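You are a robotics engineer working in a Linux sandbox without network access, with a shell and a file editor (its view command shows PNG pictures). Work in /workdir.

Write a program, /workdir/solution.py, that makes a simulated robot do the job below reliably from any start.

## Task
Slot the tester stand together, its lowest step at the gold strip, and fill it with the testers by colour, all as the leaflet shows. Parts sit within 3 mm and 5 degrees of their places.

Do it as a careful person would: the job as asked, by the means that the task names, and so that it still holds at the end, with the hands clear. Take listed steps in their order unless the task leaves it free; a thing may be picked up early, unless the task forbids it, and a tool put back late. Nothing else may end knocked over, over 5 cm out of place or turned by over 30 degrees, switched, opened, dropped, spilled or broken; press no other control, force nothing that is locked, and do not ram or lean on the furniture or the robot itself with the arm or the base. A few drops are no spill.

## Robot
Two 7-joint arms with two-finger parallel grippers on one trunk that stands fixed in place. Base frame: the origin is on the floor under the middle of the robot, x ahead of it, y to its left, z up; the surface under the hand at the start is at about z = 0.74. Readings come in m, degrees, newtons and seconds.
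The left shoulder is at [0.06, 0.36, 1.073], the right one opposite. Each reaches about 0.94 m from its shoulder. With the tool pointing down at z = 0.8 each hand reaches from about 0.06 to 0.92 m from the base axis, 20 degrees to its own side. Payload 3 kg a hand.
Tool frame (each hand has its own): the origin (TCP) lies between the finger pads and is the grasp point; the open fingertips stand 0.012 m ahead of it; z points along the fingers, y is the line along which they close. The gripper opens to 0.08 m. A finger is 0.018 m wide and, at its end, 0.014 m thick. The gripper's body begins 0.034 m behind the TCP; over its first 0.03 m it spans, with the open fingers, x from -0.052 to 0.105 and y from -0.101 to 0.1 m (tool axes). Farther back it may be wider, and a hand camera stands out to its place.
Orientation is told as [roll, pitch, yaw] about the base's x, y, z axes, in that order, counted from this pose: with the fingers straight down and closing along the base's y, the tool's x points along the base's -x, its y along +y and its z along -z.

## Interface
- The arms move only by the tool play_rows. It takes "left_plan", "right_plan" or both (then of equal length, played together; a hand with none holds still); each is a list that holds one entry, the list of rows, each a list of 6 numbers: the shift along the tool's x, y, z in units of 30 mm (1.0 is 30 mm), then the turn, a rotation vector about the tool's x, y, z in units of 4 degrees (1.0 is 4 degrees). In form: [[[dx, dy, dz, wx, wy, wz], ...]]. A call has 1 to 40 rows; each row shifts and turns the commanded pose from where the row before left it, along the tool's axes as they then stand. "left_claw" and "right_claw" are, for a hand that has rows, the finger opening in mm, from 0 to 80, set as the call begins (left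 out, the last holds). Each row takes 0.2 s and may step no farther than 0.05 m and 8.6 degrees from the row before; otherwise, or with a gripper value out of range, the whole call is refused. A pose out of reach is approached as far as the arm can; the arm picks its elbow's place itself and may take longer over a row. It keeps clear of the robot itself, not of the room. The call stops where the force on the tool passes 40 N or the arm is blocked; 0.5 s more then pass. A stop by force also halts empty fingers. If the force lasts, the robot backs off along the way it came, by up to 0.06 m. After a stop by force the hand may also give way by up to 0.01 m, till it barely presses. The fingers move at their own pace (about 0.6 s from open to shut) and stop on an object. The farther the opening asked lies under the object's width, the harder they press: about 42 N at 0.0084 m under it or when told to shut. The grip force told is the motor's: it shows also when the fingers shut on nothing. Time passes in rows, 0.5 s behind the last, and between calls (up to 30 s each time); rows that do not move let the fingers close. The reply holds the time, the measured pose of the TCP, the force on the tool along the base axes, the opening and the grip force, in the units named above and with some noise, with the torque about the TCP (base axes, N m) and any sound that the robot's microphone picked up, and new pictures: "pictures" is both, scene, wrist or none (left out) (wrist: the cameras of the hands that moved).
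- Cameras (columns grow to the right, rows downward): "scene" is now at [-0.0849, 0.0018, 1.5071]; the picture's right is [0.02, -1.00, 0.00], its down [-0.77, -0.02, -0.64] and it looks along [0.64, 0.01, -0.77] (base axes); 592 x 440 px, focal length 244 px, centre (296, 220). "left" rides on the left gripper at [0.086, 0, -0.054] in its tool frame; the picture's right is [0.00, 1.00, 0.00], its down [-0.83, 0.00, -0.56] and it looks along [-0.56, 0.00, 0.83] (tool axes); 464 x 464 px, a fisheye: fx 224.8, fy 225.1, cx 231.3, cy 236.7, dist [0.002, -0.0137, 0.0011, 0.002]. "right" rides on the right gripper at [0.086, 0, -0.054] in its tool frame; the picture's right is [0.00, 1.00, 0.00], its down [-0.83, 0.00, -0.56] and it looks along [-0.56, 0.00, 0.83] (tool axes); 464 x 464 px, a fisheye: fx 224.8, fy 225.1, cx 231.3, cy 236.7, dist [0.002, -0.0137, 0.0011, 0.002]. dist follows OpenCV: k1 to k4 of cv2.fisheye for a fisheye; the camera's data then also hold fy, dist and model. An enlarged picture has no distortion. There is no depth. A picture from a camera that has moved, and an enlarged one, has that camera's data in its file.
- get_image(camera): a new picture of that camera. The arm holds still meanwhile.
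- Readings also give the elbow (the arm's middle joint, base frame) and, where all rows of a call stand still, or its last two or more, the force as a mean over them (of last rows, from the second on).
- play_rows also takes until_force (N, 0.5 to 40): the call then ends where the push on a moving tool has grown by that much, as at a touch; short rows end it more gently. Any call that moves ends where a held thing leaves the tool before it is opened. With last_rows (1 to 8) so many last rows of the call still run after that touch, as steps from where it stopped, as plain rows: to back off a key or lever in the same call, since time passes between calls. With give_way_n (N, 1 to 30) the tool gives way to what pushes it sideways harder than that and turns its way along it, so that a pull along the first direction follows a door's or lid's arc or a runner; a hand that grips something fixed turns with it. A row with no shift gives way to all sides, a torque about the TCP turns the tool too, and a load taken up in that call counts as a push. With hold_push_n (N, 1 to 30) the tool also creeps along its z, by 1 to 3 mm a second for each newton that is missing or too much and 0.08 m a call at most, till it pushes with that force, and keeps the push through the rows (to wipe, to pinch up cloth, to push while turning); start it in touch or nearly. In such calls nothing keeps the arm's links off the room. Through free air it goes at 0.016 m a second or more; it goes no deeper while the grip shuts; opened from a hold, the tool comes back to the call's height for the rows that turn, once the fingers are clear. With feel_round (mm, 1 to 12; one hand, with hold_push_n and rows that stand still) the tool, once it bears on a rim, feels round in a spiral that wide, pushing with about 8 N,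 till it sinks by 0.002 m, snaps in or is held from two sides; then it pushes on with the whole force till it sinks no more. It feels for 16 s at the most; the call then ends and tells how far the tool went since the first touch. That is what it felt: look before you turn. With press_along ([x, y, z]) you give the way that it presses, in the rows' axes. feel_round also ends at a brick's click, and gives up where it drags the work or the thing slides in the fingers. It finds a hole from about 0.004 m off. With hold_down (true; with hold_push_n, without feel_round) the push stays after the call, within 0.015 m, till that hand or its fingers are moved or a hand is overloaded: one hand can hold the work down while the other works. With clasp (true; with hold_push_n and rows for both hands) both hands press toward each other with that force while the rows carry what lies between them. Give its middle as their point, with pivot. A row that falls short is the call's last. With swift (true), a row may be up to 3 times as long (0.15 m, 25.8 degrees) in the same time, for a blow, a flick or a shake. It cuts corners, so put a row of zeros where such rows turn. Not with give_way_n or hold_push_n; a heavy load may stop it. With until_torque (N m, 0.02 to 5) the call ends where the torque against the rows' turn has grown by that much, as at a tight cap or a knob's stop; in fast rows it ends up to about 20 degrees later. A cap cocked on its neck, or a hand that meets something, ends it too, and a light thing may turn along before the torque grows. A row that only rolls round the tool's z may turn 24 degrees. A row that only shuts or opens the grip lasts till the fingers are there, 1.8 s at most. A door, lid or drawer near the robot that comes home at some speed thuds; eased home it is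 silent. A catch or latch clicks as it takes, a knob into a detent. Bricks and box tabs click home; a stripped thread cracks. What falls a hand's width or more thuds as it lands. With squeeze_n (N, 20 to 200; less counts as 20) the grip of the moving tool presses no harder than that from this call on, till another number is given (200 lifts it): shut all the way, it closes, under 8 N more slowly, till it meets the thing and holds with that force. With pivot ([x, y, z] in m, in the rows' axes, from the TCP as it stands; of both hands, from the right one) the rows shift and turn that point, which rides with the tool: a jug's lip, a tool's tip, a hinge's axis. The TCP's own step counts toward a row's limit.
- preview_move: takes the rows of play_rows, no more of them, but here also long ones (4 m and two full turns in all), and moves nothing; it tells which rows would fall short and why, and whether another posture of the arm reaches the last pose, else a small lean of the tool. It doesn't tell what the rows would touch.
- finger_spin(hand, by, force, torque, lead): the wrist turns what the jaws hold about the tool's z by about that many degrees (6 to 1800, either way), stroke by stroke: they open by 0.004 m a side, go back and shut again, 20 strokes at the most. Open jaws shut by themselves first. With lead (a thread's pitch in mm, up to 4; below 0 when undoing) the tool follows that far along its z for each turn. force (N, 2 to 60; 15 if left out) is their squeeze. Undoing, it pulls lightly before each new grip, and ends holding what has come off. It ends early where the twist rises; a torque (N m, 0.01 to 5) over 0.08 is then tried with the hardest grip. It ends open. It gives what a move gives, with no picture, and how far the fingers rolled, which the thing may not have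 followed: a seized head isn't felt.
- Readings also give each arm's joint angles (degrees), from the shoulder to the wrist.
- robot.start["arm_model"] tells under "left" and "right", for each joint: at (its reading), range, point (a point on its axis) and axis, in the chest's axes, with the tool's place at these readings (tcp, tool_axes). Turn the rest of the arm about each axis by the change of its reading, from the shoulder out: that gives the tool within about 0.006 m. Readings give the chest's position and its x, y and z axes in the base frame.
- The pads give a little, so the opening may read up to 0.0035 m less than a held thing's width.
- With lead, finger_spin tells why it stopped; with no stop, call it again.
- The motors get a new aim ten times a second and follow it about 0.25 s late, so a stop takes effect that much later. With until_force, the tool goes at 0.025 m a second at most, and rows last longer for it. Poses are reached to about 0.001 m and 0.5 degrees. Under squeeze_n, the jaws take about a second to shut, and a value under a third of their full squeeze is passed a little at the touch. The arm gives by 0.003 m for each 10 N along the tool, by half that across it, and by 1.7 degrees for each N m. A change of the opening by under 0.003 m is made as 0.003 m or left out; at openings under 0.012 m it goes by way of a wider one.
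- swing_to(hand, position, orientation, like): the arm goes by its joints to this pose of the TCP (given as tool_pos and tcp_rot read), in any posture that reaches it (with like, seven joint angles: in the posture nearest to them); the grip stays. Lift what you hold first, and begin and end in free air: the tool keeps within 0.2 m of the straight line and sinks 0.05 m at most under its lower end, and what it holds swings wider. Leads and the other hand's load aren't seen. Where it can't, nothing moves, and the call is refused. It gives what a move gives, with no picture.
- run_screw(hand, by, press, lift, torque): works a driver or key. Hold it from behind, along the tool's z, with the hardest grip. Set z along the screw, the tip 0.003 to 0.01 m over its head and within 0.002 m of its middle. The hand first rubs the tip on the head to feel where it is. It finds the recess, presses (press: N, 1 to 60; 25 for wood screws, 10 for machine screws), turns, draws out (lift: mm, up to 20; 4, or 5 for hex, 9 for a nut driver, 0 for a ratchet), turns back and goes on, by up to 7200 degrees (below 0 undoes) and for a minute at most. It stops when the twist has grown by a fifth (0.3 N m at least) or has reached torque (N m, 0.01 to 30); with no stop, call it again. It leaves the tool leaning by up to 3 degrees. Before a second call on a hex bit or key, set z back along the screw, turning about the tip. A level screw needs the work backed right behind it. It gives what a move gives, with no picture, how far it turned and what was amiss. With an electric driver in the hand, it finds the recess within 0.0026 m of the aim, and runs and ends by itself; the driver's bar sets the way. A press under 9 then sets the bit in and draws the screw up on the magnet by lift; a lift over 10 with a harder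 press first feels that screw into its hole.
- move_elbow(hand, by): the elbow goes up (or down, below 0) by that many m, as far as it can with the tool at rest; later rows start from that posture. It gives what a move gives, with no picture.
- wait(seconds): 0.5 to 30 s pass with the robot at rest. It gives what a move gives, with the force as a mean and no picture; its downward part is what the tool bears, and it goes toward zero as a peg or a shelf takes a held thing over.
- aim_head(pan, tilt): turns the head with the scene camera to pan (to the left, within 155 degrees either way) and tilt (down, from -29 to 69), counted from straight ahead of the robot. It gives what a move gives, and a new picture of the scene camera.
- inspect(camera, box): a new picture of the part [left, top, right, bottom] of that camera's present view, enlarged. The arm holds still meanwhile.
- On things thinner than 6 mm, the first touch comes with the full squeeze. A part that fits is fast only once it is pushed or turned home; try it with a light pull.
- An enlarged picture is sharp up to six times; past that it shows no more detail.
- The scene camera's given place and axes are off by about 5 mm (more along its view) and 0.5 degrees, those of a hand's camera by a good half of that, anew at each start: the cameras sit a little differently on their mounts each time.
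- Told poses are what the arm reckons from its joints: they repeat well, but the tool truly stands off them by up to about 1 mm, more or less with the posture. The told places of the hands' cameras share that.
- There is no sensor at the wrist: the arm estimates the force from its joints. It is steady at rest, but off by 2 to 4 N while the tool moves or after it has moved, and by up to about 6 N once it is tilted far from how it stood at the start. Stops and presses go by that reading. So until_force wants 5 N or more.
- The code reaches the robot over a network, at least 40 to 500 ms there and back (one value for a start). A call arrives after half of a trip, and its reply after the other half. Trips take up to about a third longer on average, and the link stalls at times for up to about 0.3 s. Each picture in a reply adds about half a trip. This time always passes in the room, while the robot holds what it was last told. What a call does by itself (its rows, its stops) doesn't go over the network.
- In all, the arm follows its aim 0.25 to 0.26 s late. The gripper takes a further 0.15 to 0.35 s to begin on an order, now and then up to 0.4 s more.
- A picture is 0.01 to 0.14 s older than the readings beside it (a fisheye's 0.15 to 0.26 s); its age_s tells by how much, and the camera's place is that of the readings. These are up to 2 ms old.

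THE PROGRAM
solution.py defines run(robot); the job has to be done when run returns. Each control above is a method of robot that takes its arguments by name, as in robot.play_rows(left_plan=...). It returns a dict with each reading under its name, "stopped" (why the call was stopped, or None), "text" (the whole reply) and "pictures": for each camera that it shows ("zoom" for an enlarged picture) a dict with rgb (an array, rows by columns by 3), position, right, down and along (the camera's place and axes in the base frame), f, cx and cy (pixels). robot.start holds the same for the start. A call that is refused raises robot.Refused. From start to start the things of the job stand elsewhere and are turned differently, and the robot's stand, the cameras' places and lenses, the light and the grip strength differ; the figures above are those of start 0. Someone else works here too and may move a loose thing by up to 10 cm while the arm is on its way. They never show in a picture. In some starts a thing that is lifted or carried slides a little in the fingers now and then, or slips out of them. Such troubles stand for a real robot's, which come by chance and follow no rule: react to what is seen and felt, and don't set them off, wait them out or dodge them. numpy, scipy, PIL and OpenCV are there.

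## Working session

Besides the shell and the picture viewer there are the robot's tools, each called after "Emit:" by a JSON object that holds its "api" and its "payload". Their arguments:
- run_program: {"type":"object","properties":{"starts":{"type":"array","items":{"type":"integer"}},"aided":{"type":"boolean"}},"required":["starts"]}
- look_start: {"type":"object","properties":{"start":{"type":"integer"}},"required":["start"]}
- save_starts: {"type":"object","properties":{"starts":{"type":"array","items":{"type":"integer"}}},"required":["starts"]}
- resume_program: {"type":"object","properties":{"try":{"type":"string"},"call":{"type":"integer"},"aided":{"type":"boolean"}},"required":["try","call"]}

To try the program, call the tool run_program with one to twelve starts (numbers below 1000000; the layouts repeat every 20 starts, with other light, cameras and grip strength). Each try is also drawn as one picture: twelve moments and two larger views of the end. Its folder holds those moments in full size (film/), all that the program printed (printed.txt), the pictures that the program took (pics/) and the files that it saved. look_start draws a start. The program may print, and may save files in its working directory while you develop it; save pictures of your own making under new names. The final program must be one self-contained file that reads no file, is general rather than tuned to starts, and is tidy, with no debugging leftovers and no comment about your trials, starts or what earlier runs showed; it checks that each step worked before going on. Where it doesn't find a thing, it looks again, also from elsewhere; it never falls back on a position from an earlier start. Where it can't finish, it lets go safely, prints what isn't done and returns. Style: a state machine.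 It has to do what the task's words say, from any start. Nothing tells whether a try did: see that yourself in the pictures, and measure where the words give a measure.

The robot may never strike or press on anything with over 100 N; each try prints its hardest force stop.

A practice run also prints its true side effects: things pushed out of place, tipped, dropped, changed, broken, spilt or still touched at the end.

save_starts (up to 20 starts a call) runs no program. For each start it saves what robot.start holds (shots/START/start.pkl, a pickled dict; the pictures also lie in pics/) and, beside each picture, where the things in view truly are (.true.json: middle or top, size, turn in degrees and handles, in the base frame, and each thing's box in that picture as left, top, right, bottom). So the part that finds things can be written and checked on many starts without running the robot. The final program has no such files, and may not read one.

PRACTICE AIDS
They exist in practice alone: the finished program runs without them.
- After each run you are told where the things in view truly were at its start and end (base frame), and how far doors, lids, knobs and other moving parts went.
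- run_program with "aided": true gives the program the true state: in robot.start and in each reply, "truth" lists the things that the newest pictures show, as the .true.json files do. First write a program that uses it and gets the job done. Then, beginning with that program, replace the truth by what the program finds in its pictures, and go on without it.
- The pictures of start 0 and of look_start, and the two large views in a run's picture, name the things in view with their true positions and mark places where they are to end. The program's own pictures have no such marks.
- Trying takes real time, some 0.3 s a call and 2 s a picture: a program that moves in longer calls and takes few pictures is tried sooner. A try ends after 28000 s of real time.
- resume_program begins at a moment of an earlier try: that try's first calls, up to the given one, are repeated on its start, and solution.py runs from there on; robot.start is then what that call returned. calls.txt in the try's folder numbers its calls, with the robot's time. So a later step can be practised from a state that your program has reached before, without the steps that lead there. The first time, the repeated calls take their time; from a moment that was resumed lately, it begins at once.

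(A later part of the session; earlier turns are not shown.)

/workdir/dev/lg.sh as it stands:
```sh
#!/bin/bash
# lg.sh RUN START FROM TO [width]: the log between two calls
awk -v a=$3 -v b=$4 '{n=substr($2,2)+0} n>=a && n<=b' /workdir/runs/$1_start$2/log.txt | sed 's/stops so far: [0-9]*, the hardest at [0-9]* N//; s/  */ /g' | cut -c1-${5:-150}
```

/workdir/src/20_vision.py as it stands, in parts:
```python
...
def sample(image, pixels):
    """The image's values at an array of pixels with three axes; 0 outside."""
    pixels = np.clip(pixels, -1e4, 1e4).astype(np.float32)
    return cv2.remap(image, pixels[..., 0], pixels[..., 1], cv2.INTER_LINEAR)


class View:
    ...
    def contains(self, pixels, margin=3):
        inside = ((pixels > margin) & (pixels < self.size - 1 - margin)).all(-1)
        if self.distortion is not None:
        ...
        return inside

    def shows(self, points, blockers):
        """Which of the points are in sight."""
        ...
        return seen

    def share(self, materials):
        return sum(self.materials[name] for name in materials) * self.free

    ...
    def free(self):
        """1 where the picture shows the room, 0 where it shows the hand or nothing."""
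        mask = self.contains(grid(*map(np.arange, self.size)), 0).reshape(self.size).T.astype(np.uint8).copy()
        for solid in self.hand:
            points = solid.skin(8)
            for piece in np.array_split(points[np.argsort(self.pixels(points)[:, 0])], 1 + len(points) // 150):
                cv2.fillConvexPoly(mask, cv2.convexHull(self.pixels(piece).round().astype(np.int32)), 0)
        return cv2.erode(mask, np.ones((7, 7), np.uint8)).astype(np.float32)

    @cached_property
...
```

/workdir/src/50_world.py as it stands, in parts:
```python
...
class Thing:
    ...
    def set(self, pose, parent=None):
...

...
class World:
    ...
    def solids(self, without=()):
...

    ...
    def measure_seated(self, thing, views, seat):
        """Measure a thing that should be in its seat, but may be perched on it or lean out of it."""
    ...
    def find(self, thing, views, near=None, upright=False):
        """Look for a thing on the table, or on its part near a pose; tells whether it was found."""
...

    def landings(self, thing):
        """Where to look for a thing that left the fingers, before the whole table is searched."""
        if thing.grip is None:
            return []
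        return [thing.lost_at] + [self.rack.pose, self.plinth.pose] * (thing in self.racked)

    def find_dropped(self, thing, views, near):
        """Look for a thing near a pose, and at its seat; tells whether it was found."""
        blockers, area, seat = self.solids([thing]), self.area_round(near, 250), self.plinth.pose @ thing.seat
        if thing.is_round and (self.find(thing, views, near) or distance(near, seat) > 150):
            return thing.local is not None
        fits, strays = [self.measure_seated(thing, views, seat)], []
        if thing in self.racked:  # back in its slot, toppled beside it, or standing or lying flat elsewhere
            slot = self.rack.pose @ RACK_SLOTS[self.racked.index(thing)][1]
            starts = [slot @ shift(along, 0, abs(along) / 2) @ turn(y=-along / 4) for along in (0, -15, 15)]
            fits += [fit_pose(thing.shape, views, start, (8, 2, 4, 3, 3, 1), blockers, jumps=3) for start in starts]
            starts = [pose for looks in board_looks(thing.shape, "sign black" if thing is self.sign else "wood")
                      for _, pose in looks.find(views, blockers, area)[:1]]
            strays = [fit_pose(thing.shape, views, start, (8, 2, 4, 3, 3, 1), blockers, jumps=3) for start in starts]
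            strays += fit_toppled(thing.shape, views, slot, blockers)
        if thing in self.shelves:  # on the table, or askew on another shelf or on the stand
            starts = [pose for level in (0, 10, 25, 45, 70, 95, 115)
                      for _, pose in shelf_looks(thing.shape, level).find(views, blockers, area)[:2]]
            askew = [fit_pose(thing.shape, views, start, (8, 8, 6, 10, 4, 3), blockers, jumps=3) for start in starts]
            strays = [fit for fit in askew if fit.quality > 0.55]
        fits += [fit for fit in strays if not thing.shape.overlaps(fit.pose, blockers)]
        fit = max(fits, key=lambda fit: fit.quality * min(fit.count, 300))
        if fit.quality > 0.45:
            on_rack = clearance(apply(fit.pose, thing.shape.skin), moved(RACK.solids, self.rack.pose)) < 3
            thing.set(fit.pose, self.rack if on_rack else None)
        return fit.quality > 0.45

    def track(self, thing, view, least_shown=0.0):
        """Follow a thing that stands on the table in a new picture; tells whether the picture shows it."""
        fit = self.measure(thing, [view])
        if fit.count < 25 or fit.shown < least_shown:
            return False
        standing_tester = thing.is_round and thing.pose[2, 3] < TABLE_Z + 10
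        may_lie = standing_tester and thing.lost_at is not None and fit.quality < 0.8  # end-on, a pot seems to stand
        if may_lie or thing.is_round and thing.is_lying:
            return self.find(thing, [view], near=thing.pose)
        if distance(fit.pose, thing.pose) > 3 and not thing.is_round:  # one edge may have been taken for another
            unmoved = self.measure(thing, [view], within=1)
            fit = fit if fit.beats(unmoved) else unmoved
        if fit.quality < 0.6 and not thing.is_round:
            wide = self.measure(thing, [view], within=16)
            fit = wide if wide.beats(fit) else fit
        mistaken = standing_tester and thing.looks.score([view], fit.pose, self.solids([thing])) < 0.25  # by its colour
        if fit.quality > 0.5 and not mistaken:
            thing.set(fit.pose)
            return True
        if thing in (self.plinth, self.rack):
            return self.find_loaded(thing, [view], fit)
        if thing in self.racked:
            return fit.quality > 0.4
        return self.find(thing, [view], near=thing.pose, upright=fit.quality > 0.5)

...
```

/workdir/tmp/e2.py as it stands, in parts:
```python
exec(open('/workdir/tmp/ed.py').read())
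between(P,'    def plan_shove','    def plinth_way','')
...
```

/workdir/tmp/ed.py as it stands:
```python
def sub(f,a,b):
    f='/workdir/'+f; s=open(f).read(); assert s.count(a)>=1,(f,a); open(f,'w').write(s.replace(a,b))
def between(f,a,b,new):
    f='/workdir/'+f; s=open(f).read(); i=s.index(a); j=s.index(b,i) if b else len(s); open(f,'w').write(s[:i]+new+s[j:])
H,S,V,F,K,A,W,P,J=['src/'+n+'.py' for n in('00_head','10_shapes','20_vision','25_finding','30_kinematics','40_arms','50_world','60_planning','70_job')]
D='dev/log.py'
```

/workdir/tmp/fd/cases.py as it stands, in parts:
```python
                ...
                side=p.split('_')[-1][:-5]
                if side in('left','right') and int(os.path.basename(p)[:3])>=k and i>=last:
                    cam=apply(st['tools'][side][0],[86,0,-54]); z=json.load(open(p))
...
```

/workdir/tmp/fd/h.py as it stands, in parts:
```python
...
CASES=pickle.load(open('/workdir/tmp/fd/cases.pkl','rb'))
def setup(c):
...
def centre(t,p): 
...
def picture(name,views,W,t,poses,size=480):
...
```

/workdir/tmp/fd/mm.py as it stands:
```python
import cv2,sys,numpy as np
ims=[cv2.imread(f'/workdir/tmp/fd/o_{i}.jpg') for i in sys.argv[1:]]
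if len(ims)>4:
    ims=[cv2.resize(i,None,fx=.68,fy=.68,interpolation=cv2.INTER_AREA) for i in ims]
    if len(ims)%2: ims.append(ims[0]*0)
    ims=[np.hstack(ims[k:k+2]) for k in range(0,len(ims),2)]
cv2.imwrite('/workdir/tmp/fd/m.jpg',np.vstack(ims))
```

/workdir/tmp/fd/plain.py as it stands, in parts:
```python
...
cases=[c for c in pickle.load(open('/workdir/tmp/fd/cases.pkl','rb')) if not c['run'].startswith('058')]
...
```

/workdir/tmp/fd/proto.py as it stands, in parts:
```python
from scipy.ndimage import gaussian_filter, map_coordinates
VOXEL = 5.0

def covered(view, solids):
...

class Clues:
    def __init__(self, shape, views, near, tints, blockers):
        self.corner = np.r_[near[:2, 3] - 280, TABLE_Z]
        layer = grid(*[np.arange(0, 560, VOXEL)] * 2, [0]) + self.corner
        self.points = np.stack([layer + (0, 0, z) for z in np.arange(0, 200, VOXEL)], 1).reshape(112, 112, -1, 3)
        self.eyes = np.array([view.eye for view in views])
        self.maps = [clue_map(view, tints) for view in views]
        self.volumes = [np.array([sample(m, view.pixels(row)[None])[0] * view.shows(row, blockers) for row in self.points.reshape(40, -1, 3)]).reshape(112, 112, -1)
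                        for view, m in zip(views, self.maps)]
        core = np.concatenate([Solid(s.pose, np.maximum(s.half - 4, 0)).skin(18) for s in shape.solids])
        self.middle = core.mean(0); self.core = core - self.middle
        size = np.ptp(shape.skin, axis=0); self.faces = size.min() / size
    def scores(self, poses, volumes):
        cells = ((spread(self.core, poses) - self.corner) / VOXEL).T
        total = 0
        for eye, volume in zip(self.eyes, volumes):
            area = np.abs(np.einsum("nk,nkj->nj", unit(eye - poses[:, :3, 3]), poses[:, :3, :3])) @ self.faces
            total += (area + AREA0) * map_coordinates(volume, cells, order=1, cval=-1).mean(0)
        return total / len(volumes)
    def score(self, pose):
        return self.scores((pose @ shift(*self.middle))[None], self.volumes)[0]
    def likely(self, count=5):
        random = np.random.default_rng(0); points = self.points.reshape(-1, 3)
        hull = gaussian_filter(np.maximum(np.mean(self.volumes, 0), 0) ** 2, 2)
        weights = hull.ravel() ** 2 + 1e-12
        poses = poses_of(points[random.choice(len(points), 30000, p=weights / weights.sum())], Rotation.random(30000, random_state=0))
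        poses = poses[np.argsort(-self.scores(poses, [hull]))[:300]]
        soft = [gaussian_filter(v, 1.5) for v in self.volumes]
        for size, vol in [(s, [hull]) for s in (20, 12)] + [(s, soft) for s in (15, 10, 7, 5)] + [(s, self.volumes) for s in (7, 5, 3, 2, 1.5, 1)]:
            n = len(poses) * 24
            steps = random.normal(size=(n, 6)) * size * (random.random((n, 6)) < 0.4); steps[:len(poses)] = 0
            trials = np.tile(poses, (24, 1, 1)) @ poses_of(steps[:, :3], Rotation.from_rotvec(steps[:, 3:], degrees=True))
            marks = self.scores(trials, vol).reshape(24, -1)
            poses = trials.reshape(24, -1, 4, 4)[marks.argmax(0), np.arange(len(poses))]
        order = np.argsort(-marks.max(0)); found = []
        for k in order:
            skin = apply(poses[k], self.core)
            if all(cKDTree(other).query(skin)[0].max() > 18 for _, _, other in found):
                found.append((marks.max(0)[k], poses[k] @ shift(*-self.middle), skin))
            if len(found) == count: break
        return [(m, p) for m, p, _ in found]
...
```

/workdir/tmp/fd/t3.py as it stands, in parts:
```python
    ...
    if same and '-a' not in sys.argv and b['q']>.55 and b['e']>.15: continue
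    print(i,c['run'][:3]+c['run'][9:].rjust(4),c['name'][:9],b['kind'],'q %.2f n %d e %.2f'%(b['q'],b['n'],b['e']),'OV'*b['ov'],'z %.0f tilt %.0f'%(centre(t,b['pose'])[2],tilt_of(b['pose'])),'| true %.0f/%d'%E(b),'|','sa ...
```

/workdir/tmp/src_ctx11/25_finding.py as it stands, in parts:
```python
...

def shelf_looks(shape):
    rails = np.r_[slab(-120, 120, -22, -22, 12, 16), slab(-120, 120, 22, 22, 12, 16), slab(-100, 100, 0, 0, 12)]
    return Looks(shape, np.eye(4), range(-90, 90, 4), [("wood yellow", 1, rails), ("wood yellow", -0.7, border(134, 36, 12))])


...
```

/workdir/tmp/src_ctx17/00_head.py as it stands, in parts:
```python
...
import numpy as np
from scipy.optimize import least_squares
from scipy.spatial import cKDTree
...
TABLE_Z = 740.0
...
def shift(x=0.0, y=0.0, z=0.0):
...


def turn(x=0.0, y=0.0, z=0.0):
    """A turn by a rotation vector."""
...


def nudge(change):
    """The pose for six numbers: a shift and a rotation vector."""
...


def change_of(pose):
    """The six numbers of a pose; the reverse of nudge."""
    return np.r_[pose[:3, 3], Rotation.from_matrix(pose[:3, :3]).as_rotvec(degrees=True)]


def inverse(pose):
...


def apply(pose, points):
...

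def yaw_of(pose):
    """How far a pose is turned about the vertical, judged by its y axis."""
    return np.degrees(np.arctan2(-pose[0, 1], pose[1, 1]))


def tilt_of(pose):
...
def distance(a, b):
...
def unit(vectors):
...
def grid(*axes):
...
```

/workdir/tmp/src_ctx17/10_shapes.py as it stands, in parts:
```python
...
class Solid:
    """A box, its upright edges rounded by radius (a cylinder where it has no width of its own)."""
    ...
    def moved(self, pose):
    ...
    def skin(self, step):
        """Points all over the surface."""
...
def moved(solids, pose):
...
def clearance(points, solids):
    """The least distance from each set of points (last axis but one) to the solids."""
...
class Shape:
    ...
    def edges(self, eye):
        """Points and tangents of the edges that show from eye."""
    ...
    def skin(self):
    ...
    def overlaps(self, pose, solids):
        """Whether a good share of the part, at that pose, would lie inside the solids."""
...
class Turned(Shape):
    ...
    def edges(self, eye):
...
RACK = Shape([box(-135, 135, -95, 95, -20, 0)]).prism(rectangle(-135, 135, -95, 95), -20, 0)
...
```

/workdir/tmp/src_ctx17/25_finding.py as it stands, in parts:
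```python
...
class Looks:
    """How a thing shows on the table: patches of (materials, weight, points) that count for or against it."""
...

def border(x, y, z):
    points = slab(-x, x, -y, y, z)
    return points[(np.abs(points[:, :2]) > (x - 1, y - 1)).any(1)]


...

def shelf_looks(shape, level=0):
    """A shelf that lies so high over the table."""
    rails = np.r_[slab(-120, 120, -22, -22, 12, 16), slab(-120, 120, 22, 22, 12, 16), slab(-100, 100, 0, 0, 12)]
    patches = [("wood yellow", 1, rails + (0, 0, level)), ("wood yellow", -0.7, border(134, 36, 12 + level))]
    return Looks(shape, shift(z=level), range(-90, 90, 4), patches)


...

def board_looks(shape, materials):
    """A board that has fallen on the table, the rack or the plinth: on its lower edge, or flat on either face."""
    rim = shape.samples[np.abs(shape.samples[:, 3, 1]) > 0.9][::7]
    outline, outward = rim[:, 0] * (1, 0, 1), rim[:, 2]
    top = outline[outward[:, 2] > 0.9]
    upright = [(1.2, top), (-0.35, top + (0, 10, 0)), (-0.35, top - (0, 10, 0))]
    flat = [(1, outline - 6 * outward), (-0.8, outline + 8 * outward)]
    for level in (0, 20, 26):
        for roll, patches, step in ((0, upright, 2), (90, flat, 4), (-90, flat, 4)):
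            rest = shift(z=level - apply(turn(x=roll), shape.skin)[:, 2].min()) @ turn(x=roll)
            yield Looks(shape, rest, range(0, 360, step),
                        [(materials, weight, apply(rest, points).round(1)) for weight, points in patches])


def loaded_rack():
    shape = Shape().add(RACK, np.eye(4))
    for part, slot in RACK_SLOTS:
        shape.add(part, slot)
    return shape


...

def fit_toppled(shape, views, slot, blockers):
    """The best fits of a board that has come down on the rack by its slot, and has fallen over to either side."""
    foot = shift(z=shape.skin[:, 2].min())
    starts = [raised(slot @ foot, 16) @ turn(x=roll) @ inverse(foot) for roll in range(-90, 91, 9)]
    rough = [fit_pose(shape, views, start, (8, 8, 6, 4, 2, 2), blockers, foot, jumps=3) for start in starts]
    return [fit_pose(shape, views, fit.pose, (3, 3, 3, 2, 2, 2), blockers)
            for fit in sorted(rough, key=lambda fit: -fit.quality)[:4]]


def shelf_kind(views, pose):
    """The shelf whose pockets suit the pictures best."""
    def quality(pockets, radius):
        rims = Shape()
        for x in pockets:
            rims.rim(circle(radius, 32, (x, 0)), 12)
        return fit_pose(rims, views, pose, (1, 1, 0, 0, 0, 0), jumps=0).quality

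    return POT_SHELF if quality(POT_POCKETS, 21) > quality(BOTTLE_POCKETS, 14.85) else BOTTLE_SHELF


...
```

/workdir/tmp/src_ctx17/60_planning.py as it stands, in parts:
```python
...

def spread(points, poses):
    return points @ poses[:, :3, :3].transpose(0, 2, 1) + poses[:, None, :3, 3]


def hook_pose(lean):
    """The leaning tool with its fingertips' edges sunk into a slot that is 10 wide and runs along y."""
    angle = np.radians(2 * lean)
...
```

```bash
cd /workdir && sed -i "s/'OV'\*b\['ov'\]/'OV'*bool(b['ov'])/" tmp/fd/t3.py; python3 tmp/fd/t3.py
```

```text
11 037 201 middle sh free q 0.46 n 659 e 0.05  z 761 tilt 179 | true 30/0 | old err 20 tilt 2 q 0.84 e 0.11
16 038 204 middle sh free q 0.88 n 834 e 0.30  z 823 tilt 42 | true 1/43 | none
17 038 204 middle sh free q 0.89 n 832 e 0.30  z 823 tilt 42 | true 1/43 | none
24 038 214 top shelf free q 0.93 n 840 e 0.40  z 830 tilt 43 | true 177/0 | none
25 038 214 top shelf free q 0.94 n 799 e 0.40  z 830 tilt 43 | true 177/0 | none
27 038 215 pot shelf seat q 0.30 n 853 e -0.48  z 794 tilt 1 | true 319/0 | old err 1 tilt 4 q 0.62 e -1.01
31 038 218 middle sh free q 0.84 n 528 e 0.47  z 762 tilt 171 | true 79/0 | old err 79 tilt 9 q 0.56 e 0.47
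32 038 218 middle sh free q 0.90 n 509 e 0.53  z 763 tilt 173 | true 79/0 | old err 79 tilt 8 q 0.59 e 0.53
38 042 321 header si free q 0.28 n 388 e 0.67  z 814 tilt 87 | true -1/-1 | old err -1 tilt 7 q 0.16 e -1.19
43 043  11 right che free q 0.43 n 374 e -0.17 OV z 747 tilt 109 | true 183/0 | old err 3 tilt 0 q 0.50 e -0.75
45 043  12 right che free q 0.79 n 226 e -0.01  z 817 tilt 96 | true 413/0 | none
46 043  12 right che free q 0.67 n 1009 e 0.45  z 812 tilt 46 | true 2/46 | none
56 043   3 left chee free q 0.76 n 871 e 0.83  z 772 tilt 85 | true 1/85 | none
57 043   3 left chee free q 0.82 n 782 e 0.80  z 772 tilt 85 | true 1/85 | none
59 043   4 left chee free q 0.66 n 791 e 0.29  z 826 tilt 21 | true 1/21 | none
60 043   4 left chee free q 0.69 n 775 e 0.27  z 826 tilt 21 | true 1/21 | none
71 043   8 right che slot q 0.47 n 880 e -0.80  z 822 tilt 0 | true 6/0 | old err 2 tilt 0 q 0.44 e -0.80
73 044  12 right che free q 0.46 n 120 e -0.13 OV z 742 tilt 100 | true 126/0 | old err 1 tilt 46 q 0.53 e -0.86
80 044   3 left chee slot q 0.66 n 898 e 0.14  z 828 tilt 4 | true 1/4 | same
83 044   4 right che free q 0.95 n 119 e -0.04 OV z 748 tilt 100 | true 124/0 | old err 2 tilt 47 q 0.59 e -0.93
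84 045  12 left chee free q 0.71 n 873 e 0.15  z 835 tilt 0 | true 1/0 | same
85 045  12 right che free q 0.45 n 226 e -0.04 OV z 749 tilt 105 | true 130/0 | old err 1 tilt 46 q 0.50 e -0.86
87 045  14 right che free q 0.72 n 204 e 0.01  z 826 tilt 101 | true 374/0 | old err 3 tilt 86 q 0.16 e -0.55
88 045  14 right che free q 0.75 n 783 e 0.64  z 763 tilt 97 | true 2/97 | none
95 045  18 right che free q 0.46 n 283 e -0.10 OV z 746 tilt 109 | true 134/0 | old err 1 tilt 87 q 0.53 e -0.58
99 045   4 right che free q 0.54 n 289 e -0.05 OV z 748 tilt 108 | true 132/0 | old err 1 tilt 48 q 0.57 e -0.93
101 045   8 right che free q 0.65 n 332 e -0.03 OV z 751 tilt 104 | true 129/0 | old err 2 tilt 0 q 0.49 e -0.80
102 046 335 cross bra slot q 0.86 n 439 e 0.12 OV z 760 tilt 0 | true -1/-1 | none
103 046 335 cross bra slot q 0.70 n 448 e 0.11 OV z 760 tilt 0 | true -1/-1 | old err -1 tilt 82 q 0.42 e 0.01
104 046 336 pot shelf seat q 0.28 n 690 e -0.78  z 795 tilt 1 | true -1/-1 | old err -1 tilt 1 q 0.29 e -0.77
105 046 336 pot shelf free q 0.39 n 500 e -0.06  z 905 tilt 169 | true -1/-1 | old err -1 tilt 1 q 0.83 e -1.00
106 047 320 right che free q 0.75 n 941 e 0.57  z 770 tilt 90 | true 1/90 | none
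107 047 320 right che free q 0.76 n 895 e 0.53  z 771 tilt 90 | true 2/90 | none
115 047 329 pot shelf free q 0.89 n 313 e -0.18  z 862 tilt 91 | true 780/0 | old err 1 tilt 1 q 0.26 e -0.75
118 050 340 header si free q 0.86 n 472 e 0.31  z 810 tilt 4 | true -1/-1 | old err -1 tilt 4 q 0.71 e 0.31
127 053   8 header si free q 0.37 n 305 e 0.29  z 861 tilt 4 | true 287/110 | old err 2 tilt 69 q 0.68 e 0.19
131 056 364 header si free q 0.28 n 388 e 0.71  z 829 tilt 78 | true -1/-1 | old err -1 tilt 7 q 0.24 e -1.11
134 058 396 cross bra free q 0.65 n 612 e 0.26  z 779 tilt 0 | true -1/-1 | none
135 058 393 top shelf free q 0.88 n 976 e 0.44  z 830 tilt 28 | true -1/-1 | none
```

```bash
cd /workdir && python3 - <<'E'
exec(open('/workdir/tmp/fd/h.py').read())
for i in (11,27,38,43,45,71,73,83,85,87,95,99,101,102,104,105,115,127,131):
    c=CASES[i]; near=np.mean([tool[:3,3] for _,_,(tool,g) in c['views']],0)
    print(i,c['run'],c['call'],near,c['old'],[v[0].split('/')[-1] for v in c['views']],c['zoom'].split('/')[-1])
E
```

```text
11 037_start201 273 [ 708.   299.1 1005.7] [705.8 307.8 754.4  -2.2   0.2   8.6] ['307_left.png', '309_left.png'] 312_zoom.png
27 038_start215 129 [ 426.5 -257.8 1067.5] [493.  226.6 741.   -4.6  -0.2  -1. ] ['127_right.png', '148_left.png'] 152_zoom.png
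38 042_start321 120 [ 359.9  599.8 1130. ] [ 711.  -284.7  754.8    3.6    4.1   16.3] ['118_left.png', '123_left.png'] 124_zoom.png
43 043_start11 88 [ 470.   187.2 1068. ] [ 575.3 -137.7  774.6   -0.1   -0.    -4.2] ['086_left.png', '107_right.png'] 110_zoom.png
45 043_start12 101 [ 359.9  600.  1129.9] None ['096_left.png', '100_left.png'] 102_zoom.png
71 043_start8 85 [ 483.1  115.5 1067.6] [ 591.6 -279.4  757.9    0.5    1.2   -1.9] ['080_left.png', '101_right.png'] 105_zoom.png
73 044_start12 86 [ 547.7  114.  1067.9] [ 722.3 -299.8  770.1   46.4    0.1   -3. ] ['081_left.png', '102_right.png'] 106_zoom.png
83 044_start4 85 [ 503.2   96.6 1067.8] [ 631.8 -332.6  772.6   47.5    2.1    5.4] ['080_left.png', '102_right.png'] 105_zoom.png
85 045_start12 86 [ 547.5  114.  1067.8] [ 721.5 -300.5  770.3   46.4    0.3   -2.3] ['081_left.png', '103_right.png'] 106_zoom.png
87 045_start14 101 [ 360.1  599.8 1129.5] [ 653.6 -276.8  765.3  -86.1   -5.3    5.2] ['096_left.png', '101_left.png'] 102_zoom.png
95 045_start18 98 [ 490.9  151.1 1068. ] [ 606.2 -190.6  765.2  -86.7   -6.5    6.2] ['094_left.png', '115_right.png'] 119_zoom.png
99 045_start4 99 [ 503.1   96.3 1068. ] [ 632.7 -333.4  772.5   47.6    2.6    6.1] ['096_left.png', '117_right.png'] 120_zoom.png
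101 045_start8 99 [ 483.   115.5 1067.9] [ 592.4 -279.6  757.3    0.3    0.5   -1.6] ['097_left.png', '117_right.png'] 121_zoom.png
102 046_start335 100 [ 385.  -199.3 1005.7] None ['112_left.png', '114_left.png'] 119_zoom.png
104 046_start336 221 [ 360.4 -599.8 1129.8] [617.6 317.9 741.3   0.3   0.    4.5] ['219_right.png', '224_right.png'] 225_zoom.png
105 046_start336 238 [ 492.1 -207.4 1067.7] [613.1 315.5 741.    0.7   0.    5. ] ['234_right.png', '250_left.png'] 253_zoom.png
115 047_start329 192 [ 360.5 -600.3 1130.2] [697.4 412.3 741.3   0.   -0.1   1.8] ['187_right.png', '193_right.png'] 194_zoom.png
127 053_start8 62 [ 616.4 -378.  1005.8] [ 605.2 -398.1  763.5  -69.3   -3.9    1.5] ['074_right.png', '076_right.png'] 080_zoom.png
131 056_start364 89 [ 360.2  600.  1130.2] [ 588.7 -415.5  754.7   -4.8    3.8   -1.2] ['086_left.png', '090_left.png'] 092_zoom.png
```

```bash
cd /workdir && dev/lg.sh 056 364 78 90 150 | grep -v "  fit"; ls runs/056_start364/st_0[6-9]*; ls runs/056_start364/st_* | wc -l; grep -c LOOK runs/056_start364/log.txt
```

```text
144.4 #78 play_ r 3 [ 570.8 -412.7 859.3] [ 0.2 -19.8 -1.1] F [ 0. 0.2 -2.7] gap 5.8 
144.4 #78 STATE choose
144.4 #78 STATE hand_over
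146.8 #79 play_ r 5 [ 571.1 -412.9 1050.7] [ 0.1 -19.9 -1.2] F [ 0. 0.3 -0.9] gap 0.0 STOP the held thing left the tool 
146.8 #79 STATE recover
148.5 #80 STATE failed cross brace
148.5 #80 STATE choose
148.5 #80 STATE search
149.3 #81 play_ l 1 [ 360.3 600. 1130.3] [ 0. -28.1 -72. ] F [-3.6 1. 1.7] gap 80.1 
150.2 #82 play_ r 1 [ 571.3 -413.1 1050.5] [ 0.1 -19.9 -1.2] F [ 0.2 0.4 -1.1] gap 0.0 
152.5 #83 swing r 0 [ 640.6 -323.5 1005.1] [ -0.1 9.9 -54.3] F [-0.6 0.4 -0.9] gap 0.0 
153.6 #84 play_ r 2 [ 640.6 -323.8 1005.4] [ 0. 9.8 -54.2] F [-0.6 0.5 -0.6] gap 0.0 
153.6 #84 LOOK right 84
157.0 #85 swing r 0 [ 644. -507. 1005.6] [ 0.1 9.8 44.1] F [-2. 0.3 -0.1] gap 0.0 
158.0 #86 play_ r 2 [ 644. -506.8 1005.7] [ 0.1 9.8 44. ] F [-2.3 0.2 -0.2] gap 0.0 
158.0 #86 LOOK right 86
160.8 #87 swing r 0 [ 360.1 -599.9 1130. ] [ -0.3 -28. 72.1] F [ 0.2 1.4 -0.6] gap 0.0 
162.0 #89 SIDE scene 89 f 1078
162.0 #89 fit group17 pr 3 d [ 1.8 2.1 -1. -0. 0. -0.2] q 0.83 985 1.0
162.0 #89 fit SIGN pr 1.5 d [-0.3 0. 0.4 -0.2 -0.6 0.3] q 0.15 271 0.9
162.0 #89 fit SIGN pr 3 d [-3.5 2.3 20.8 0. 4.9 -0.2] q 0.21 209 0.7
162.0 #89 SEATED header sign q 0.15 h 1.8
162.0 #89 fit SIGN pr 8 d [-1. -1.5 6.3 -4.4 3.7 -0.1] q 0.22 525 1.8
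162.0 #89 fit SIGN pr 8 d [-22.6 -2.2 -0.2 -4.8 0. -0.2] q 0.88 572 2.0
162.0 #89 fit SIGN pr 8 d [ 2.6 3.5 -2.9 -1.7 7.5 -0.1] q 0.25 523 1.8
162.0 #89 fit SIGN pr 5 d [ 0.8 -4.6 0. 0. 0. -0.9] q 0.33 520 1.8
162.0 #89 fit SIGN pr 5 d [-10.8 3.8 0. -0. -0. 1.1] q 0.45 527 1.8
162.0 #89 fit SIGN pr 5 d [ 3.1 -6.5 -0. 0. -0. 0.9] q 0.19 642 2.2
162.0 #89 fit SIGN pr 5 d [ 0.6 5.6 -0. -0. 0. -0.2] q 0.30 608 2.1
162.0 #89 fit SIGN pr 5 d [ 5.1 3.7 -0. -0. 0. -0.1] q 0.26 630 2.2
162.0 #89 fit SIGN pr 5 d [-1.3 5.7 0. -0. -0. -0.9] q 0.25 716 2.5
162.0 #89 fit SIGN pr 5 d [-0.6 -6.4 0. 0. 0. -0.9] q 0.42 721 2.5
162.0 #89 fit SIGN pr 5 d [-8.8 7.1 0. -0. -0. -1. ] q 0.36 729 2.5
162.0 #89 fit SIGN pr 5 d [ 8.1 -5.4 -0. -0. -0. 1. ] q 0.22 757 2.6
162.0 #89 fit SIGN pr 5 d [ 7.3 -7.6 0. -0. -0. 0.9] q 0.18 733 2.6
162.0 #89 fit SIGN pr 5 d [ 2.8 2.8 -0. 0. 0. -0.1] q 0.22 567 1.9
162.0 #89 fit SIGN pr 5 d [ 1.9 -0.7 0. -0. 0. -1.1] q 0.20 686 2.3
162.0 #89 fit SIGN pr 5 d [-5.9 -2.7 -0. 0. -0. 2.9] q 0.23 668 2.3
162.0 #89 fit SIGN pr 5 d [-1.4 -0.3 -0. 0. 0. -1.1] q 0.19 696 2.4
162.0 #89 fit SIGN pr 5 d [ 7.7 -1.8 -0. -0. -0. 1.2] q 0.19 469 1.6
162.0 #89 fit SIGN pr 5 d [-3. -0.7 0. 0. -0. -1.1] q 0.21 694 2.4
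162.0 #89 fit SIGN pr 5 d [ 2.3 2.5 -0. -0. 0. 2.9] q 0.22 669 2.3
162.0 #89 fit SIGN pr 5 d [ 4.7 2.4 -0. -0. 0. 1.1] q 0.38 722 2.5
162.0 #89 fit SIGN pr 5 d [ 0.5 -5.8 -0. 0. -0. 1.1] q 0.25 721 2.5
162.0 #89 fit SIGN pr 5 d [-7.1 7.1 -0. -0. -0. 1. ] q 0.27 735 2.6
162.0 #89 fit SIGN pr 5 d [ 8.7 -4.9 -0. 0. -0. 1. ] q 0.19 658 2.3
162.0 #89 fit SIGN pr 5 d [-1.9 -5.7 -0. 0. -0. 0.3] q 0.18 743 2.6
162.0 #89 fit SIGN pr 5 d [ 5.1 -8.4 -0. -0. -0. 2.9] q 0.37 679 2.4
162.0 #89 fit SIGN pr 5 d [ 5.2 -11.6 -0. -0. -0. 4.8] q 0.22 664 2.3
162.0 #89 fit SIGN pr 5 d [ 3.6 -0.2 -0. -0. -0. -1. ] q 0.21 692 2.3
162.0 #89 fit SIGN pr 5 d [-13.5 -2.2 -0. 0. 0. 2.9] q 0.26 666 2.3
162.0 #89 fit SIGN pr 5 d [-1. 0.8 -0. 0. -0. -0.8] q 0.33 683 2.3
162.0 #89 fit SIGN pr 5 d [ 1.6 -1.6 -0. 0. 0. 3. ] q 0.23 672 2.3
162.0 #89 fit SIGN pr 5 d [ 3.9 -4.7 -0. -0. -0. -1.1] q 0.22 682 2.3
162.0 #89 fit SIGN pr 5 d [-0.4 -0.8 -0. 0. 0. 2.9] q 0.21 664 2.3
162.0 #89 fit SIGN pr 5 d [13.5 2.2 0. 0. -0. -0.9] q 0.32 677 2.4
162.0 #89 fit SIGN pr 5 d [-3.7 0.2 -0. 0. 0. -1. ] q 0.21 692 2.3
162.0 #89 fit SIGN pr 5 d [-3.4 1.4 -0. -0. -0. 2.9] q 0.22 670 2.3
162.0 #89 fit SIGN pr 5 d [ 0.4 0.8 -0. -0. -0. 2.9] q 0.21 664 2.3
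162.0 #89 fit SIGN pr 8 d [ 2.6 -0.4 14.7 4.8 -3.9 -2.3] q 0.88 572 2.0
162.0 #89 fit SIGN pr 8 d [-3.3 -6.3 -3. -2.2 2. -1.3] q 0.50 588 2.0
162.0 #89 fit SIGN pr 8 d [-0.3 -1.8 -0.8 -1.3 -0.9 -1.1] q 0.31 565 1.9
162.0 #89 fit SIGN pr 8 d [16.4 2.4 -1.6 1.1 0.5 0.9] q 0.25 476 1.7
162.0 #89 fit SIGN pr 8 d [ 3.7 2.7 -5.4 -0.4 -0.5 -0.3] q 0.44 720 2.5
162.0 #89 fit SIGN pr 8 d [ 4.7 -1. 0.6 1.9 -0.2 -0.9] q 0.36 679 2.3
162.0 #89 fit SIGN pr 8 d [-0.7 0.7 2.3 2.9 0. 0.3] q 0.38 679 2.4
162.0 #89 fit SIGN pr 8 d [10.8 2. -6.6 -1.4 0. 0.1] q 0.47 551 1.9
162.0 #89 fit SIGN pr 8 d [-6.7 5.2 -5.7 -3. 0.3 0.7] q 0.39 586 2.0
162.0 #89 fit SIGN pr 8 d [ 0. 5.2 1.5 -1. -0.1 -0. ] q 0.35 702 2.4
162.0 #89 fit SIGN pr 8 d [ 0.5 21.1 3.7 0.3 0.3 0.4] q 0.39 438 1.5
162.0 #89 fit SIGN pr 8 d [12.7 4. -5.5 11.2 1.1 0.6] q 0.26 604 2.1
162.0 #89 fit SIGN pr 8 d [ -1.6 5.1 -10.1 2.5 -0.1 0.1] q 0.31 570 2.0
162.0 #89 fit SIGN pr 8 d [-1.2 3.2 -6.1 -6.1 0.7 0.2] q 0.27 597 2.1
162.0 #89 fit SIGN pr 8 d [-13.4 -0.8 -3.5 1.2 0.1 0.2] q 0.41 499 1.9
162.0 #89 fit SIGN pr 8 d [-7.8 1.5 -5.4 13.1 1.6 1.3] q 0.24 558 1.9
162.0 #89 fit SIGN pr 8 d [-15. -0.6 -8.9 4.3 3.7 0.2] q 0.31 553 1.9
162.0 #89 fit SIGN pr 8 d [-14.6 -0.2 -5.3 -4.9 1.9 1. ] q 0.30 568 2.0
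162.0 #89 fit SIGN pr 8 d [-14.6 -1. -5.2 -13.8 1.9 0.9] q 0.32 566 2.0
162.0 #89 fit SIGN pr 8 d [-6.9 -4. -7.3 5.1 1.1 -1.4] q 0.15 363 1.3
162.0 #89 fit SIGN pr 8 d [-14.2 -7.5 -10.1 2.9 0.1 0. ] q 0.26 421 1.5
162.0 #89 fit SIGN pr 8 d [-4.7 -8.2 -6.8 -3.1 1.2 -0.3] q 0.22 407 1.4
162.0 #89 fit SIGN pr 8 d [ 1.8 -10.3 -11.2 -11.4 -0.3 0. ] q 0.21 386 1.3
162.0 #89 fit SIGN pr 8 d [-1.5 1.5 -8.7 0. 0.6 -0.4] q 0.11 535 2.1
162.0 #89 fit SIGN pr 8 d [ 10. -10.7 -1. -0.7 -1.4 1.1] q 0.19 461 1.8
162.0 #89 fit SIGN pr 8 d [ 3.2 -2.7 -2.5 -3.6 -0.1 -1. ] q 0.24 542 1.8
162.0 #89 fit SIGN pr 8 d [ 7.2 -12.2 0.3 -0.2 0.1 -0. ] q 0.22 533 1.8
162.0 #89 fit SIGN pr 8 d [-11.2 -11.4 1.7 -4.1 0.4 0.6] q 0.20 408 1.4
162.0 #89 fit SIGN pr 3 d [ 0.1 0. -0. -0. -0. 0. ] q 0.45 552 1.9
162.0 #89 fit SIGN pr 3 d [ 0.3 -0.2 -0.2 -2.3 -0.1 -0.2] q 0.41 615 2.4
162.0 #89 fit SIGN pr 3 d [-2.4 -3.9 -1.3 -7.5 -0.3 -1.3] q 0.52 527 1.8
162.0 #89 fit SIGN pr 3 d [-0. 1.2 0. 0.6 0.3 0.4] q 0.39 433 1.5
162.0 #89 DROPPED header sign True [ 588.7 -415.5 754.7 -4.8 3.8 -1.2]
162.0 #89 STATE choose
162.0 #89 STATE take header sign right turn 180 grip [0] seating False
183.4 #90 swing r 0 [ 649.3 -408.9 902.4] [ 5.2 -23.8 177. ] F [-0.7 -0.2 0.2] gap 0.0 
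runs/056_start364/st_061.pkl
runs/056_start364/st_062.pkl
runs/056_start364/st_066.pkl
runs/056_start364/st_067.pkl
runs/056_start364/st_070.pkl
runs/056_start364/st_071.pkl
runs/056_start364/st_074.pkl
runs/056_start364/st_084.pkl
runs/056_start364/st_086.pkl
runs/056_start364/st_091.pkl
runs/056_start364/st_098.pkl
107
107
```

```bash
cd /workdir && python3 - <<'E'
s=open('tmp/fd/cases.py').read()
s=s.replace("if side in('left','right') and int","if f'LOOK {side} {k}\\n' in txt and int")
open('tmp/fd/cases.py','w').write(s)
E
python3 tmp/fd/cases.py | head -1; python3 tmp/fd/plain.py >/dev/null; rm tmp/fd/r_*.pkl
cp -r src tmp/src_ctx18a
python3 - <<'E'
exec(open('/workdir/tmp/ed.py').read())
sub(H,'''from scipy.optimize import least_squares''','''from scipy.ndimage import gaussian_filter, map_coordinates
from scipy.optimize import least_squares''')
sub(H,'''def change_of(pose):''','''def nudges(changes):
    """The poses for many rows of six numbers."""
    poses = np.tile(np.eye(4), (len(changes), 1, 1))
    poses[:, :3, 3], poses[:, :3, :3] = changes[:, :3], Rotation.from_rotvec(changes[:, 3:], degrees=True).as_matrix()
    return poses


def change_of(pose):''')
sub(H,'''def yaw_of(pose):''','''def spread(points, poses):
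    """The points at each of many poses."""
    return points @ poses[:, :3, :3].transpose(0, 2, 1) + poses[:, None, :3, 3]


def yaw_of(pose):''')
sub(P,'''def spread(points, poses):
    return points @ poses[:, :3, :3].transpose(0, 2, 1) + poses[:, None, :3, 3]


''','')
sub(V,'''        mask = self.contains(grid(*map(np.arange, self.size)), 0).reshape(self.size).T.astype(np.uint8).copy()
        for solid in self.hand:
            points = solid.skin(8)
            for piece in np.array_split(points[np.argsort(self.pixels(points)[:, 0])], 1 + len(points) // 150):
                cv2.fillConvexPoly(mask, cv2.convexHull(self.pixels(piece).round().astype(np.int32)), 0)
        return cv2.erode(mask, np.ones((7, 7), np.uint8)).astype(np.float32)
''','''        mask = self.contains(grid(*map(np.arange, self.size)), 0).reshape(self.size).T * (1 - self.covered(self.hand))
        return cv2.erode(mask, np.ones((7, 7), np.uint8))
''')
sub(V,'''    def share(self, materials):''','''    def covered(self, solids):
        """1 where the solids are in the picture, else 0; drawn in strips, since a fisheye bends their edges."""
        mask = np.zeros(self.size[::-1], np.float32)
        for solid in solids:
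            pixels = np.clip(self.pixels(solid.skin(8)), -1e4, 1e4).round().astype(np.int32)
            pixels = pixels[np.argsort(pixels[:, 0])]
            for first in range(0, len(pixels), 100):
                cv2.fillConvexPoly(mask, cv2.convexHull(pixels[first:first + 170]), 1)
        return mask

    def share(self, materials):''')
s=open(F).read()
a=s.index('def board_looks'); b=s.index('def loaded_rack'); s=s[:a]+s[b:]
a=s.index('def fit_toppled'); b=s.index('def shelf_kind'); s=s[:a]+s[b:]
s=s.replace('''def shelf_looks(shape, level=0):
    """A shelf that lies so high over the table."""
''','''def shelf_looks(shape):
''').replace('''    patches = [("wood yellow", 1, rails + (0, 0, level)), ("wood yellow", -0.7, border(134, 36, 12 + level))]
    return Looks(shape, shift(z=level), range(-90, 90, 4), patches)
''','''    patches = [("wood yellow", 1, rails), ("wood yellow", -0.7, border(134, 36, 12))]
    return Looks(shape, np.eye(4), range(-90, 90, 4), patches)
''')
s=s.replace('''def border(x, y, z):''','''class Clues:
    """The search for a flat part that may lie in any way.

    Each picture marks the cells of a block of space: 1 where it shows the part's materials, -1 where it doesn't, and
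    about 0 where the cell is hidden or a known thing accounts for them. Tints are pairs of (materials, known solids).
    """
    STEP = 5.0

    def __init__(self, shape, views, near, tints, blockers):
        axes = [np.arange(middle - 270, middle + 270, self.STEP) for middle in near[:2, 3]]
        axes.append(TABLE_Z + np.arange(0, 210, self.STEP))
        self.cells, self.eyes, self.marks = grid(*axes), [view.eye for view in views], []
        for view in views:
            image = sum(view.share(names.split()) * (2 - 0.9 * cv2.dilate(view.covered(known), None))
                        for names, known in tints) - 1
            rows = [sample(image, view.pixels(row)[None])[0] * view.shows(row, blockers)
                    for row in np.array_split(self.cells, 40)]
            self.marks.append(np.concatenate(rows).reshape([len(axis) for axis in axes]))
        core = np.concatenate([Solid(solid.pose, np.maximum(solid.half - 4, 0)).skin(18) for solid in shape.solids])
        self.middle, self.core = shift(*core.mean(0)), core - core.mean(0)
        self.faces = np.ptp(shape.skin, axis=0).min() / np.ptp(shape.skin, axis=0)

    def scores(self, middles, marks):
        """The marks that the part covers with its middle at each pose; a picture counts by how large it shows there."""
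        places, total = ((spread(self.core, middles) - self.cells[0]) / self.STEP).T, 0
        for eye, block in zip(self.eyes, marks):
            area = np.abs(unit(eye - middles[:, :3, 3])[:, None] @ middles[:, :3, :3])[:, 0] @ self.faces
            total += (area + 0.2) * map_coordinates(block, places, order=1).mean(0)
        return total / len(marks)

    def score(self, pose):
        return self.scores((pose @ self.middle)[None], self.marks)[0]

    def likely_poses(self, count):
        """The best of many random trials, narrowed step by step, each also turned over; no two are alike."""
        random = np.random.default_rng(0)
        agreed = [gaussian_filter(np.maximum(np.mean(self.marks, 0), 0) ** 2, 2) + 1e-6]
        blurred = [gaussian_filter(block, 1.5) for block in self.marks]
        places = random.choice(self.cells, 30000, p=agreed[0].ravel() ** 2 / np.sum(agreed[0] ** 2))
        middles = nudges(np.c_[places, Rotation.from_quat(random.normal(size=(30000, 4))).as_rotvec(degrees=True)])
        middles = middles[np.argsort(-self.scores(middles, agreed))[:300]]
        for marks, scatters in ((agreed, (20, 12)), (blurred, (15, 10, 7, 5)), (self.marks, (7, 5, 3, 2, 1.5, 1))):
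            for scatter in scatters:
                changes = random.normal(size=(24, 300, 6)) * scatter * (random.random((24, 300, 6)) < 0.4)
                trials = np.array([middles] + [middles @ nudges(change) for change in changes])
                middles = trials[np.argmax([self.scores(trial, marks) for trial in trials], 0), np.arange(300)]
        best = []
        for middle in middles[np.argsort(-self.scores(middles, self.marks))]:
            points = cKDTree(apply(middle, self.core))
            if len(best) < count and all(points.query(apply(other, self.core))[0].max() > 18 for other in best):
                best.append(middle)
        return [middle @ turn(x=roll) @ inverse(self.middle) for middle in best for roll in (0, 180)]


def border(x, y, z):''')
open(F,'w').write(s)
s=open(W).read()
a=s.index('    def landings'); b=s.index('    def track(')
s=s[:a]+'''    def landings(self, thing):
        """Where to look for a part that went missing or a tester that fell, before the whole table is searched."""
        if thing.lost_at is None or thing.is_round and thing.grip is None:
            return []
        return [thing.lost_at] + [self.rack.pose, self.plinth.pose] * (thing in self.racked)

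    def find_dropped(self, thing, views, near):
        """Look for a thing near a pose, and at its seat; tells whether it was found."""
        seat = self.plinth.pose @ thing.seat
        if thing.is_round and (self.find(thing, views, near) or distance(near, seat) > 150):
            return thing.local is not None
        fit = self.measure_seated(thing, views, seat)
        if not thing.is_round:
            fit = self.measure_fallen(thing, views, near, fit)
        if fit and fit.quality > 0.45:
            on_rack = clearance(apply(fit.pose, thing.shape.skin), moved(RACK.solids, self.rack.pose)) < 3
            thing.set(fit.pose, self.rack if on_rack else None)
        return thing.local is not None

    def measure_fallen(self, part, views, near, seated):
        """The best fit of a part that lies in any way near a pose, or the one at its seat; None if it doesn't show."""
        blockers = self.solids([part])
        clear, dull = ("sign black", "white grey") if part is self.sign else ("wood yellow", "rack")
        tints = ((clear, self.solids([part, self.plinth, self.rack])), (dull, blockers))
        clues = Clues(part.shape, views, near, tints, blockers)
        fits = [fit_pose(part.shape, views, start, (6, 6, 6, 5, 4, 4), blockers, clues.middle, jumps=3)
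                for start in clues.likely_poses(6)]
        return max((fit for fit in [seated, *fits] if clues.score(fit.pose) > 0.03), default=None,
                   key=lambda fit: fit.quality ** 2 * np.sqrt(fit.count) * clues.score(fit.pose))

'''+s[b:]
open(W,'w').write(s)
E
cat > tmp/fd/t2.py <<'E'
exec(open('/workdir/tmp/fd/h.py').read())
import os
_C=Clues; last=[None]
class Clues(_C):
    def __init__(s,*a): _C.__init__(s,*a); last[0]=s
part=int(sys.argv[1]); cnt={}; ids=[]
for i,c in enumerate(CASES):
    k=(c['run'],c['name']); cnt[k]=cnt.get(k,0)+1
    if cnt[k]<=2: ids.append(i)
ids=[int(a) for a in sys.argv[2:]] or [i for i in ids[part::2] if not os.path.exists(f"/workdir/tmp/fd/r_{i}.pkl")]
_fp=fit_pose; fits=[]
def fit_pose(*a,**k): f=_fp(*a,**k); fits.append(f); return f
for i in ids:
    c=CASES[i]; W,t,views,near=setup(c); blockers=W.solids([t]); fits.clear()
    if c['old'] is not None and np.linalg.norm(c['old'][:2]-near[:2,3])>130: near=shift(*(c['old'][:3]+[60,-50,0]))
    ok=W.find_dropped(t,views,near); C=last[0]; res=[]
    def add(kind,f): res.append(dict(kind=kind,q=f.quality,n=f.count,shown=f.shown,e=C.score(f.pose),pose=f.pose,ov=t.shape.overlaps(f.pose,blockers)))
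    for k,f in enumerate(fits[:]): add('free' if k>=len(fits)-12 else 'seat',f)
    if c['old'] is not None: add('old',_fp(t.shape,views,nudge(c['old']),(1,1,1,1,1,1),blockers,jumps=0))
    pickle.dump(res,open(f'/workdir/tmp/fd/r_{i}.pkl','wb'))
    if len(sys.argv)>2:
        for r in res: print(i,r['kind'],'q %.2f n %d e %.2f'%(r['q'],r['n'],r['e']),centre(t,r['pose']),'tilt %.0f'%tilt_of(r['pose']))
    if ok or c['old'] is not None: picture(f'/workdir/tmp/fd/o_{i}.jpg',views,W,t,([t.pose] if ok else [])+[r['pose'] for r in res if r['kind']=='old'])
E
export OMP_NUM_THREADS=1; time python3 tmp/fd/t2.py 0 134 135 11 127
```

```text
134 134 117
134 seat q 0.18 n 496 e -0.35 [660.5  32.4 798.8] tilt 1
134 seat q 0.23 n 453 e -0.35 [661.8  32.2 801. ] tilt 1
134 free q 0.65 n 611 e 0.26 [ 702.  -212.6  778.9] tilt 0
134 free q 0.48 n 635 e 0.26 [ 701.8 -212.5  779. ] tilt 180
134 free q 0.38 n 565 e 0.22 [ 679.3 -204.   778.7] tilt 180
134 free q 0.48 n 545 e 0.25 [ 684.5 -206.   778.7] tilt 0
134 free q 0.25 n 625 e 0.24 [ 712.2 -216.3  779. ] tilt 0
134 free q 0.49 n 629 e 0.26 [ 701.9 -212.5  779. ] tilt 180
134 free q 0.39 n 581 e 0.21 [ 670.7 -200.7  778.7] tilt 180
134 free q 0.44 n 557 e 0.21 [ 674.7 -202.3  778.8] tilt 0
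134 free q 0.58 n 542 e 0.25 [ 684.2 -205.9  778.8] tilt 0
134 free q 0.41 n 526 e 0.18 [ 660.9 -197.6  778.8] tilt 178
134 free q 0.61 n 594 e 0.26 [ 702.1 -212.6  778.8] tilt 0
134 free q 0.50 n 623 e 0.26 [ 701.9 -212.5  778.9] tilt 180
135 seat q 0.20 n 1177 e -0.15 [742.4 -66.7 856.7] tilt 1
135 seat q 0.23 n 1159 e -0.15 [741.1 -66.7 858.4] tilt 3
135 free q 0.83 n 611 e 0.44 [ 751.5 -101.1  830.5] tilt 152
135 free q 0.88 n 976 e 0.44 [ 751.5 -101.1  830.4] tilt 28
135 free q 0.88 n 976 e 0.44 [ 751.5 -101.1  830.4] tilt 28
135 free q 0.83 n 611 e 0.44 [ 751.5 -101.1  830.5] tilt 152
135 free q 0.83 n 611 e 0.44 [ 751.5 -101.1  830.5] tilt 152
135 free q 0.88 n 976 e 0.44 [ 751.5 -101.   830.4] tilt 28
135 free q 0.63 n 892 e 0.42 [ 753.1 -102.1  828. ] tilt 35
135 free q 0.61 n 506 e 0.44 [ 754.3 -103.9  824.9] tilt 148
135 free q 0.46 n 619 e 0.40 [ 753.1 -109.8  834.9] tilt 151
135 free q 0.88 n 976 e 0.44 [ 751.5 -101.1  830.4] tilt 28
135 free q 0.88 n 976 e 0.44 [ 751.5 -101.1  830.4] tilt 28
135 free q 0.49 n 618 e 0.40 [ 753.1 -109.8  835. ] tilt 152
11 seat q 0.36 n 737 e -0.33 [659.4 113.8 818.7] tilt 3
11 seat q 0.34 n 805 e -0.27 [661.2 113.8 826.1] tilt 4
11 free q 0.49 n 785 e -0.16 [804.5 322.9 760.7] tilt 2
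11 free q 0.47 n 503 e -0.16 [818.3 325.2 760.1] tilt 178
11 free q 0.20 n 282 e -0.09 [845.3 325.  737.4] tilt 115
11 free q 0.18 n 238 e -0.08 [849.  326.4 730.7] tilt 63
11 free q 0.36 n 463 e -0.13 [845.4 329.4 758. ] tilt 177
11 free q 0.36 n 634 e -0.11 [850.9 332.  748.6] tilt 11
11 free q 0.22 n 469 e 0.02 [832.2 331.7 742.3] tilt 141
11 free q 0.25 n 721 e -0.00 [825.9 328.9 747.2] tilt 32
11 free q 0.32 n 432 e -0.04 [854.5 334.9 743.7] tilt 159
11 free q 0.32 n 625 e 0.03 [846.5 334.4 739.4] tilt 17
11 free q 0.30 n 341 e 0.00 [802.  324.5 759.1] tilt 99
11 free q 0.20 n 381 e -0.01 [793.6 341.8 771.7] tilt 74
11 old q 0.84 n 917 e 0.12 [705.9 308.  760.3] tilt 2
127 seat q 0.19 n 217 e -0.04 [705.1 -19.7 920.2] tilt 1
127 seat q 0.29 n 238 e -0.05 [704.  -21.1 918.6] tilt 5
127 free q 0.24 n 315 e 0.18 [ 348.  -407.8  870.1] tilt 3
127 free q 0.27 n 309 e 0.27 [ 348.1 -402.5  870.6] tilt 180
127 free q 0.27 n 349 e 0.26 [ 370.7 -442.1  879.4] tilt 15
127 free q 0.35 n 345 e 0.27 [ 362.2 -449.8  871.3] tilt 166
127 free q 0.30 n 328 e 0.25 [ 355.6 -422.4  868.6] tilt 10
127 free q 0.32 n 307 e 0.25 [ 353.7 -430.4  867.3] tilt 172
127 free q 0.31 n 303 e 0.26 [ 351.7 -408.9  882.5] tilt 7
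127 free q 0.31 n 288 e 0.26 [ 350.7 -411.4  881.2] tilt 173
127 free q 0.29 n 294 e 0.27 [ 351.  -430.5  876.8] tilt 3
127 free q 0.31 n 292 e 0.27 [ 356.8 -418.2  880.9] tilt 177
127 free q 0.28 n 373 e 0.26 [ 359.5 -426.   868.2] tilt 14
127 free q 0.32 n 369 e 0.27 [ 360.4 -427.4  869. ] tilt 166
127 old q 0.68 n 609 e 0.19 [ 601.5 -346.8  782.8] tilt 69
real	0m45.534s
user	0m45.013s
sys	0m0.492s
```

```bash
cd /workdir && cat > tmp/fd/cm.py <<'E'
exec(open('/workdir/tmp/fd/h.py').read())
for i in map(int,sys.argv[1:]):
    c=CASES[i]; W,t,views,near=setup(c); blockers=W.solids([t])
    clear, dull = ("sign black", "white grey") if t is W.sign else ("wood yellow", "rack")
    tints = ((clear, W.solids([t, W.plinth, W.rack])), (dull, blockers))
    ims=[sum(view.share(names.split()) * (2 - 0.9 * cv2.dilate(view.covered(known), None)) for names, known in tints) for view in views]
    cv2.imwrite(f'/workdir/tmp/fd/o_c{i}.jpg',np.hstack([cv2.resize((m*127).astype(np.uint8),(480,480)) for m in ims]))
    cv2.imwrite(f'/workdir/tmp/fd/o_p{i}.jpg',np.hstack([cv2.resize((v.rgb[...,::-1]*255).astype(np.uint8),(480,480)) for v in views]))
E
python3 tmp/fd/cm.py 11 127; python3 tmp/fd/mm.py p11 c11 p127 c127
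```

```text
(no output)
```

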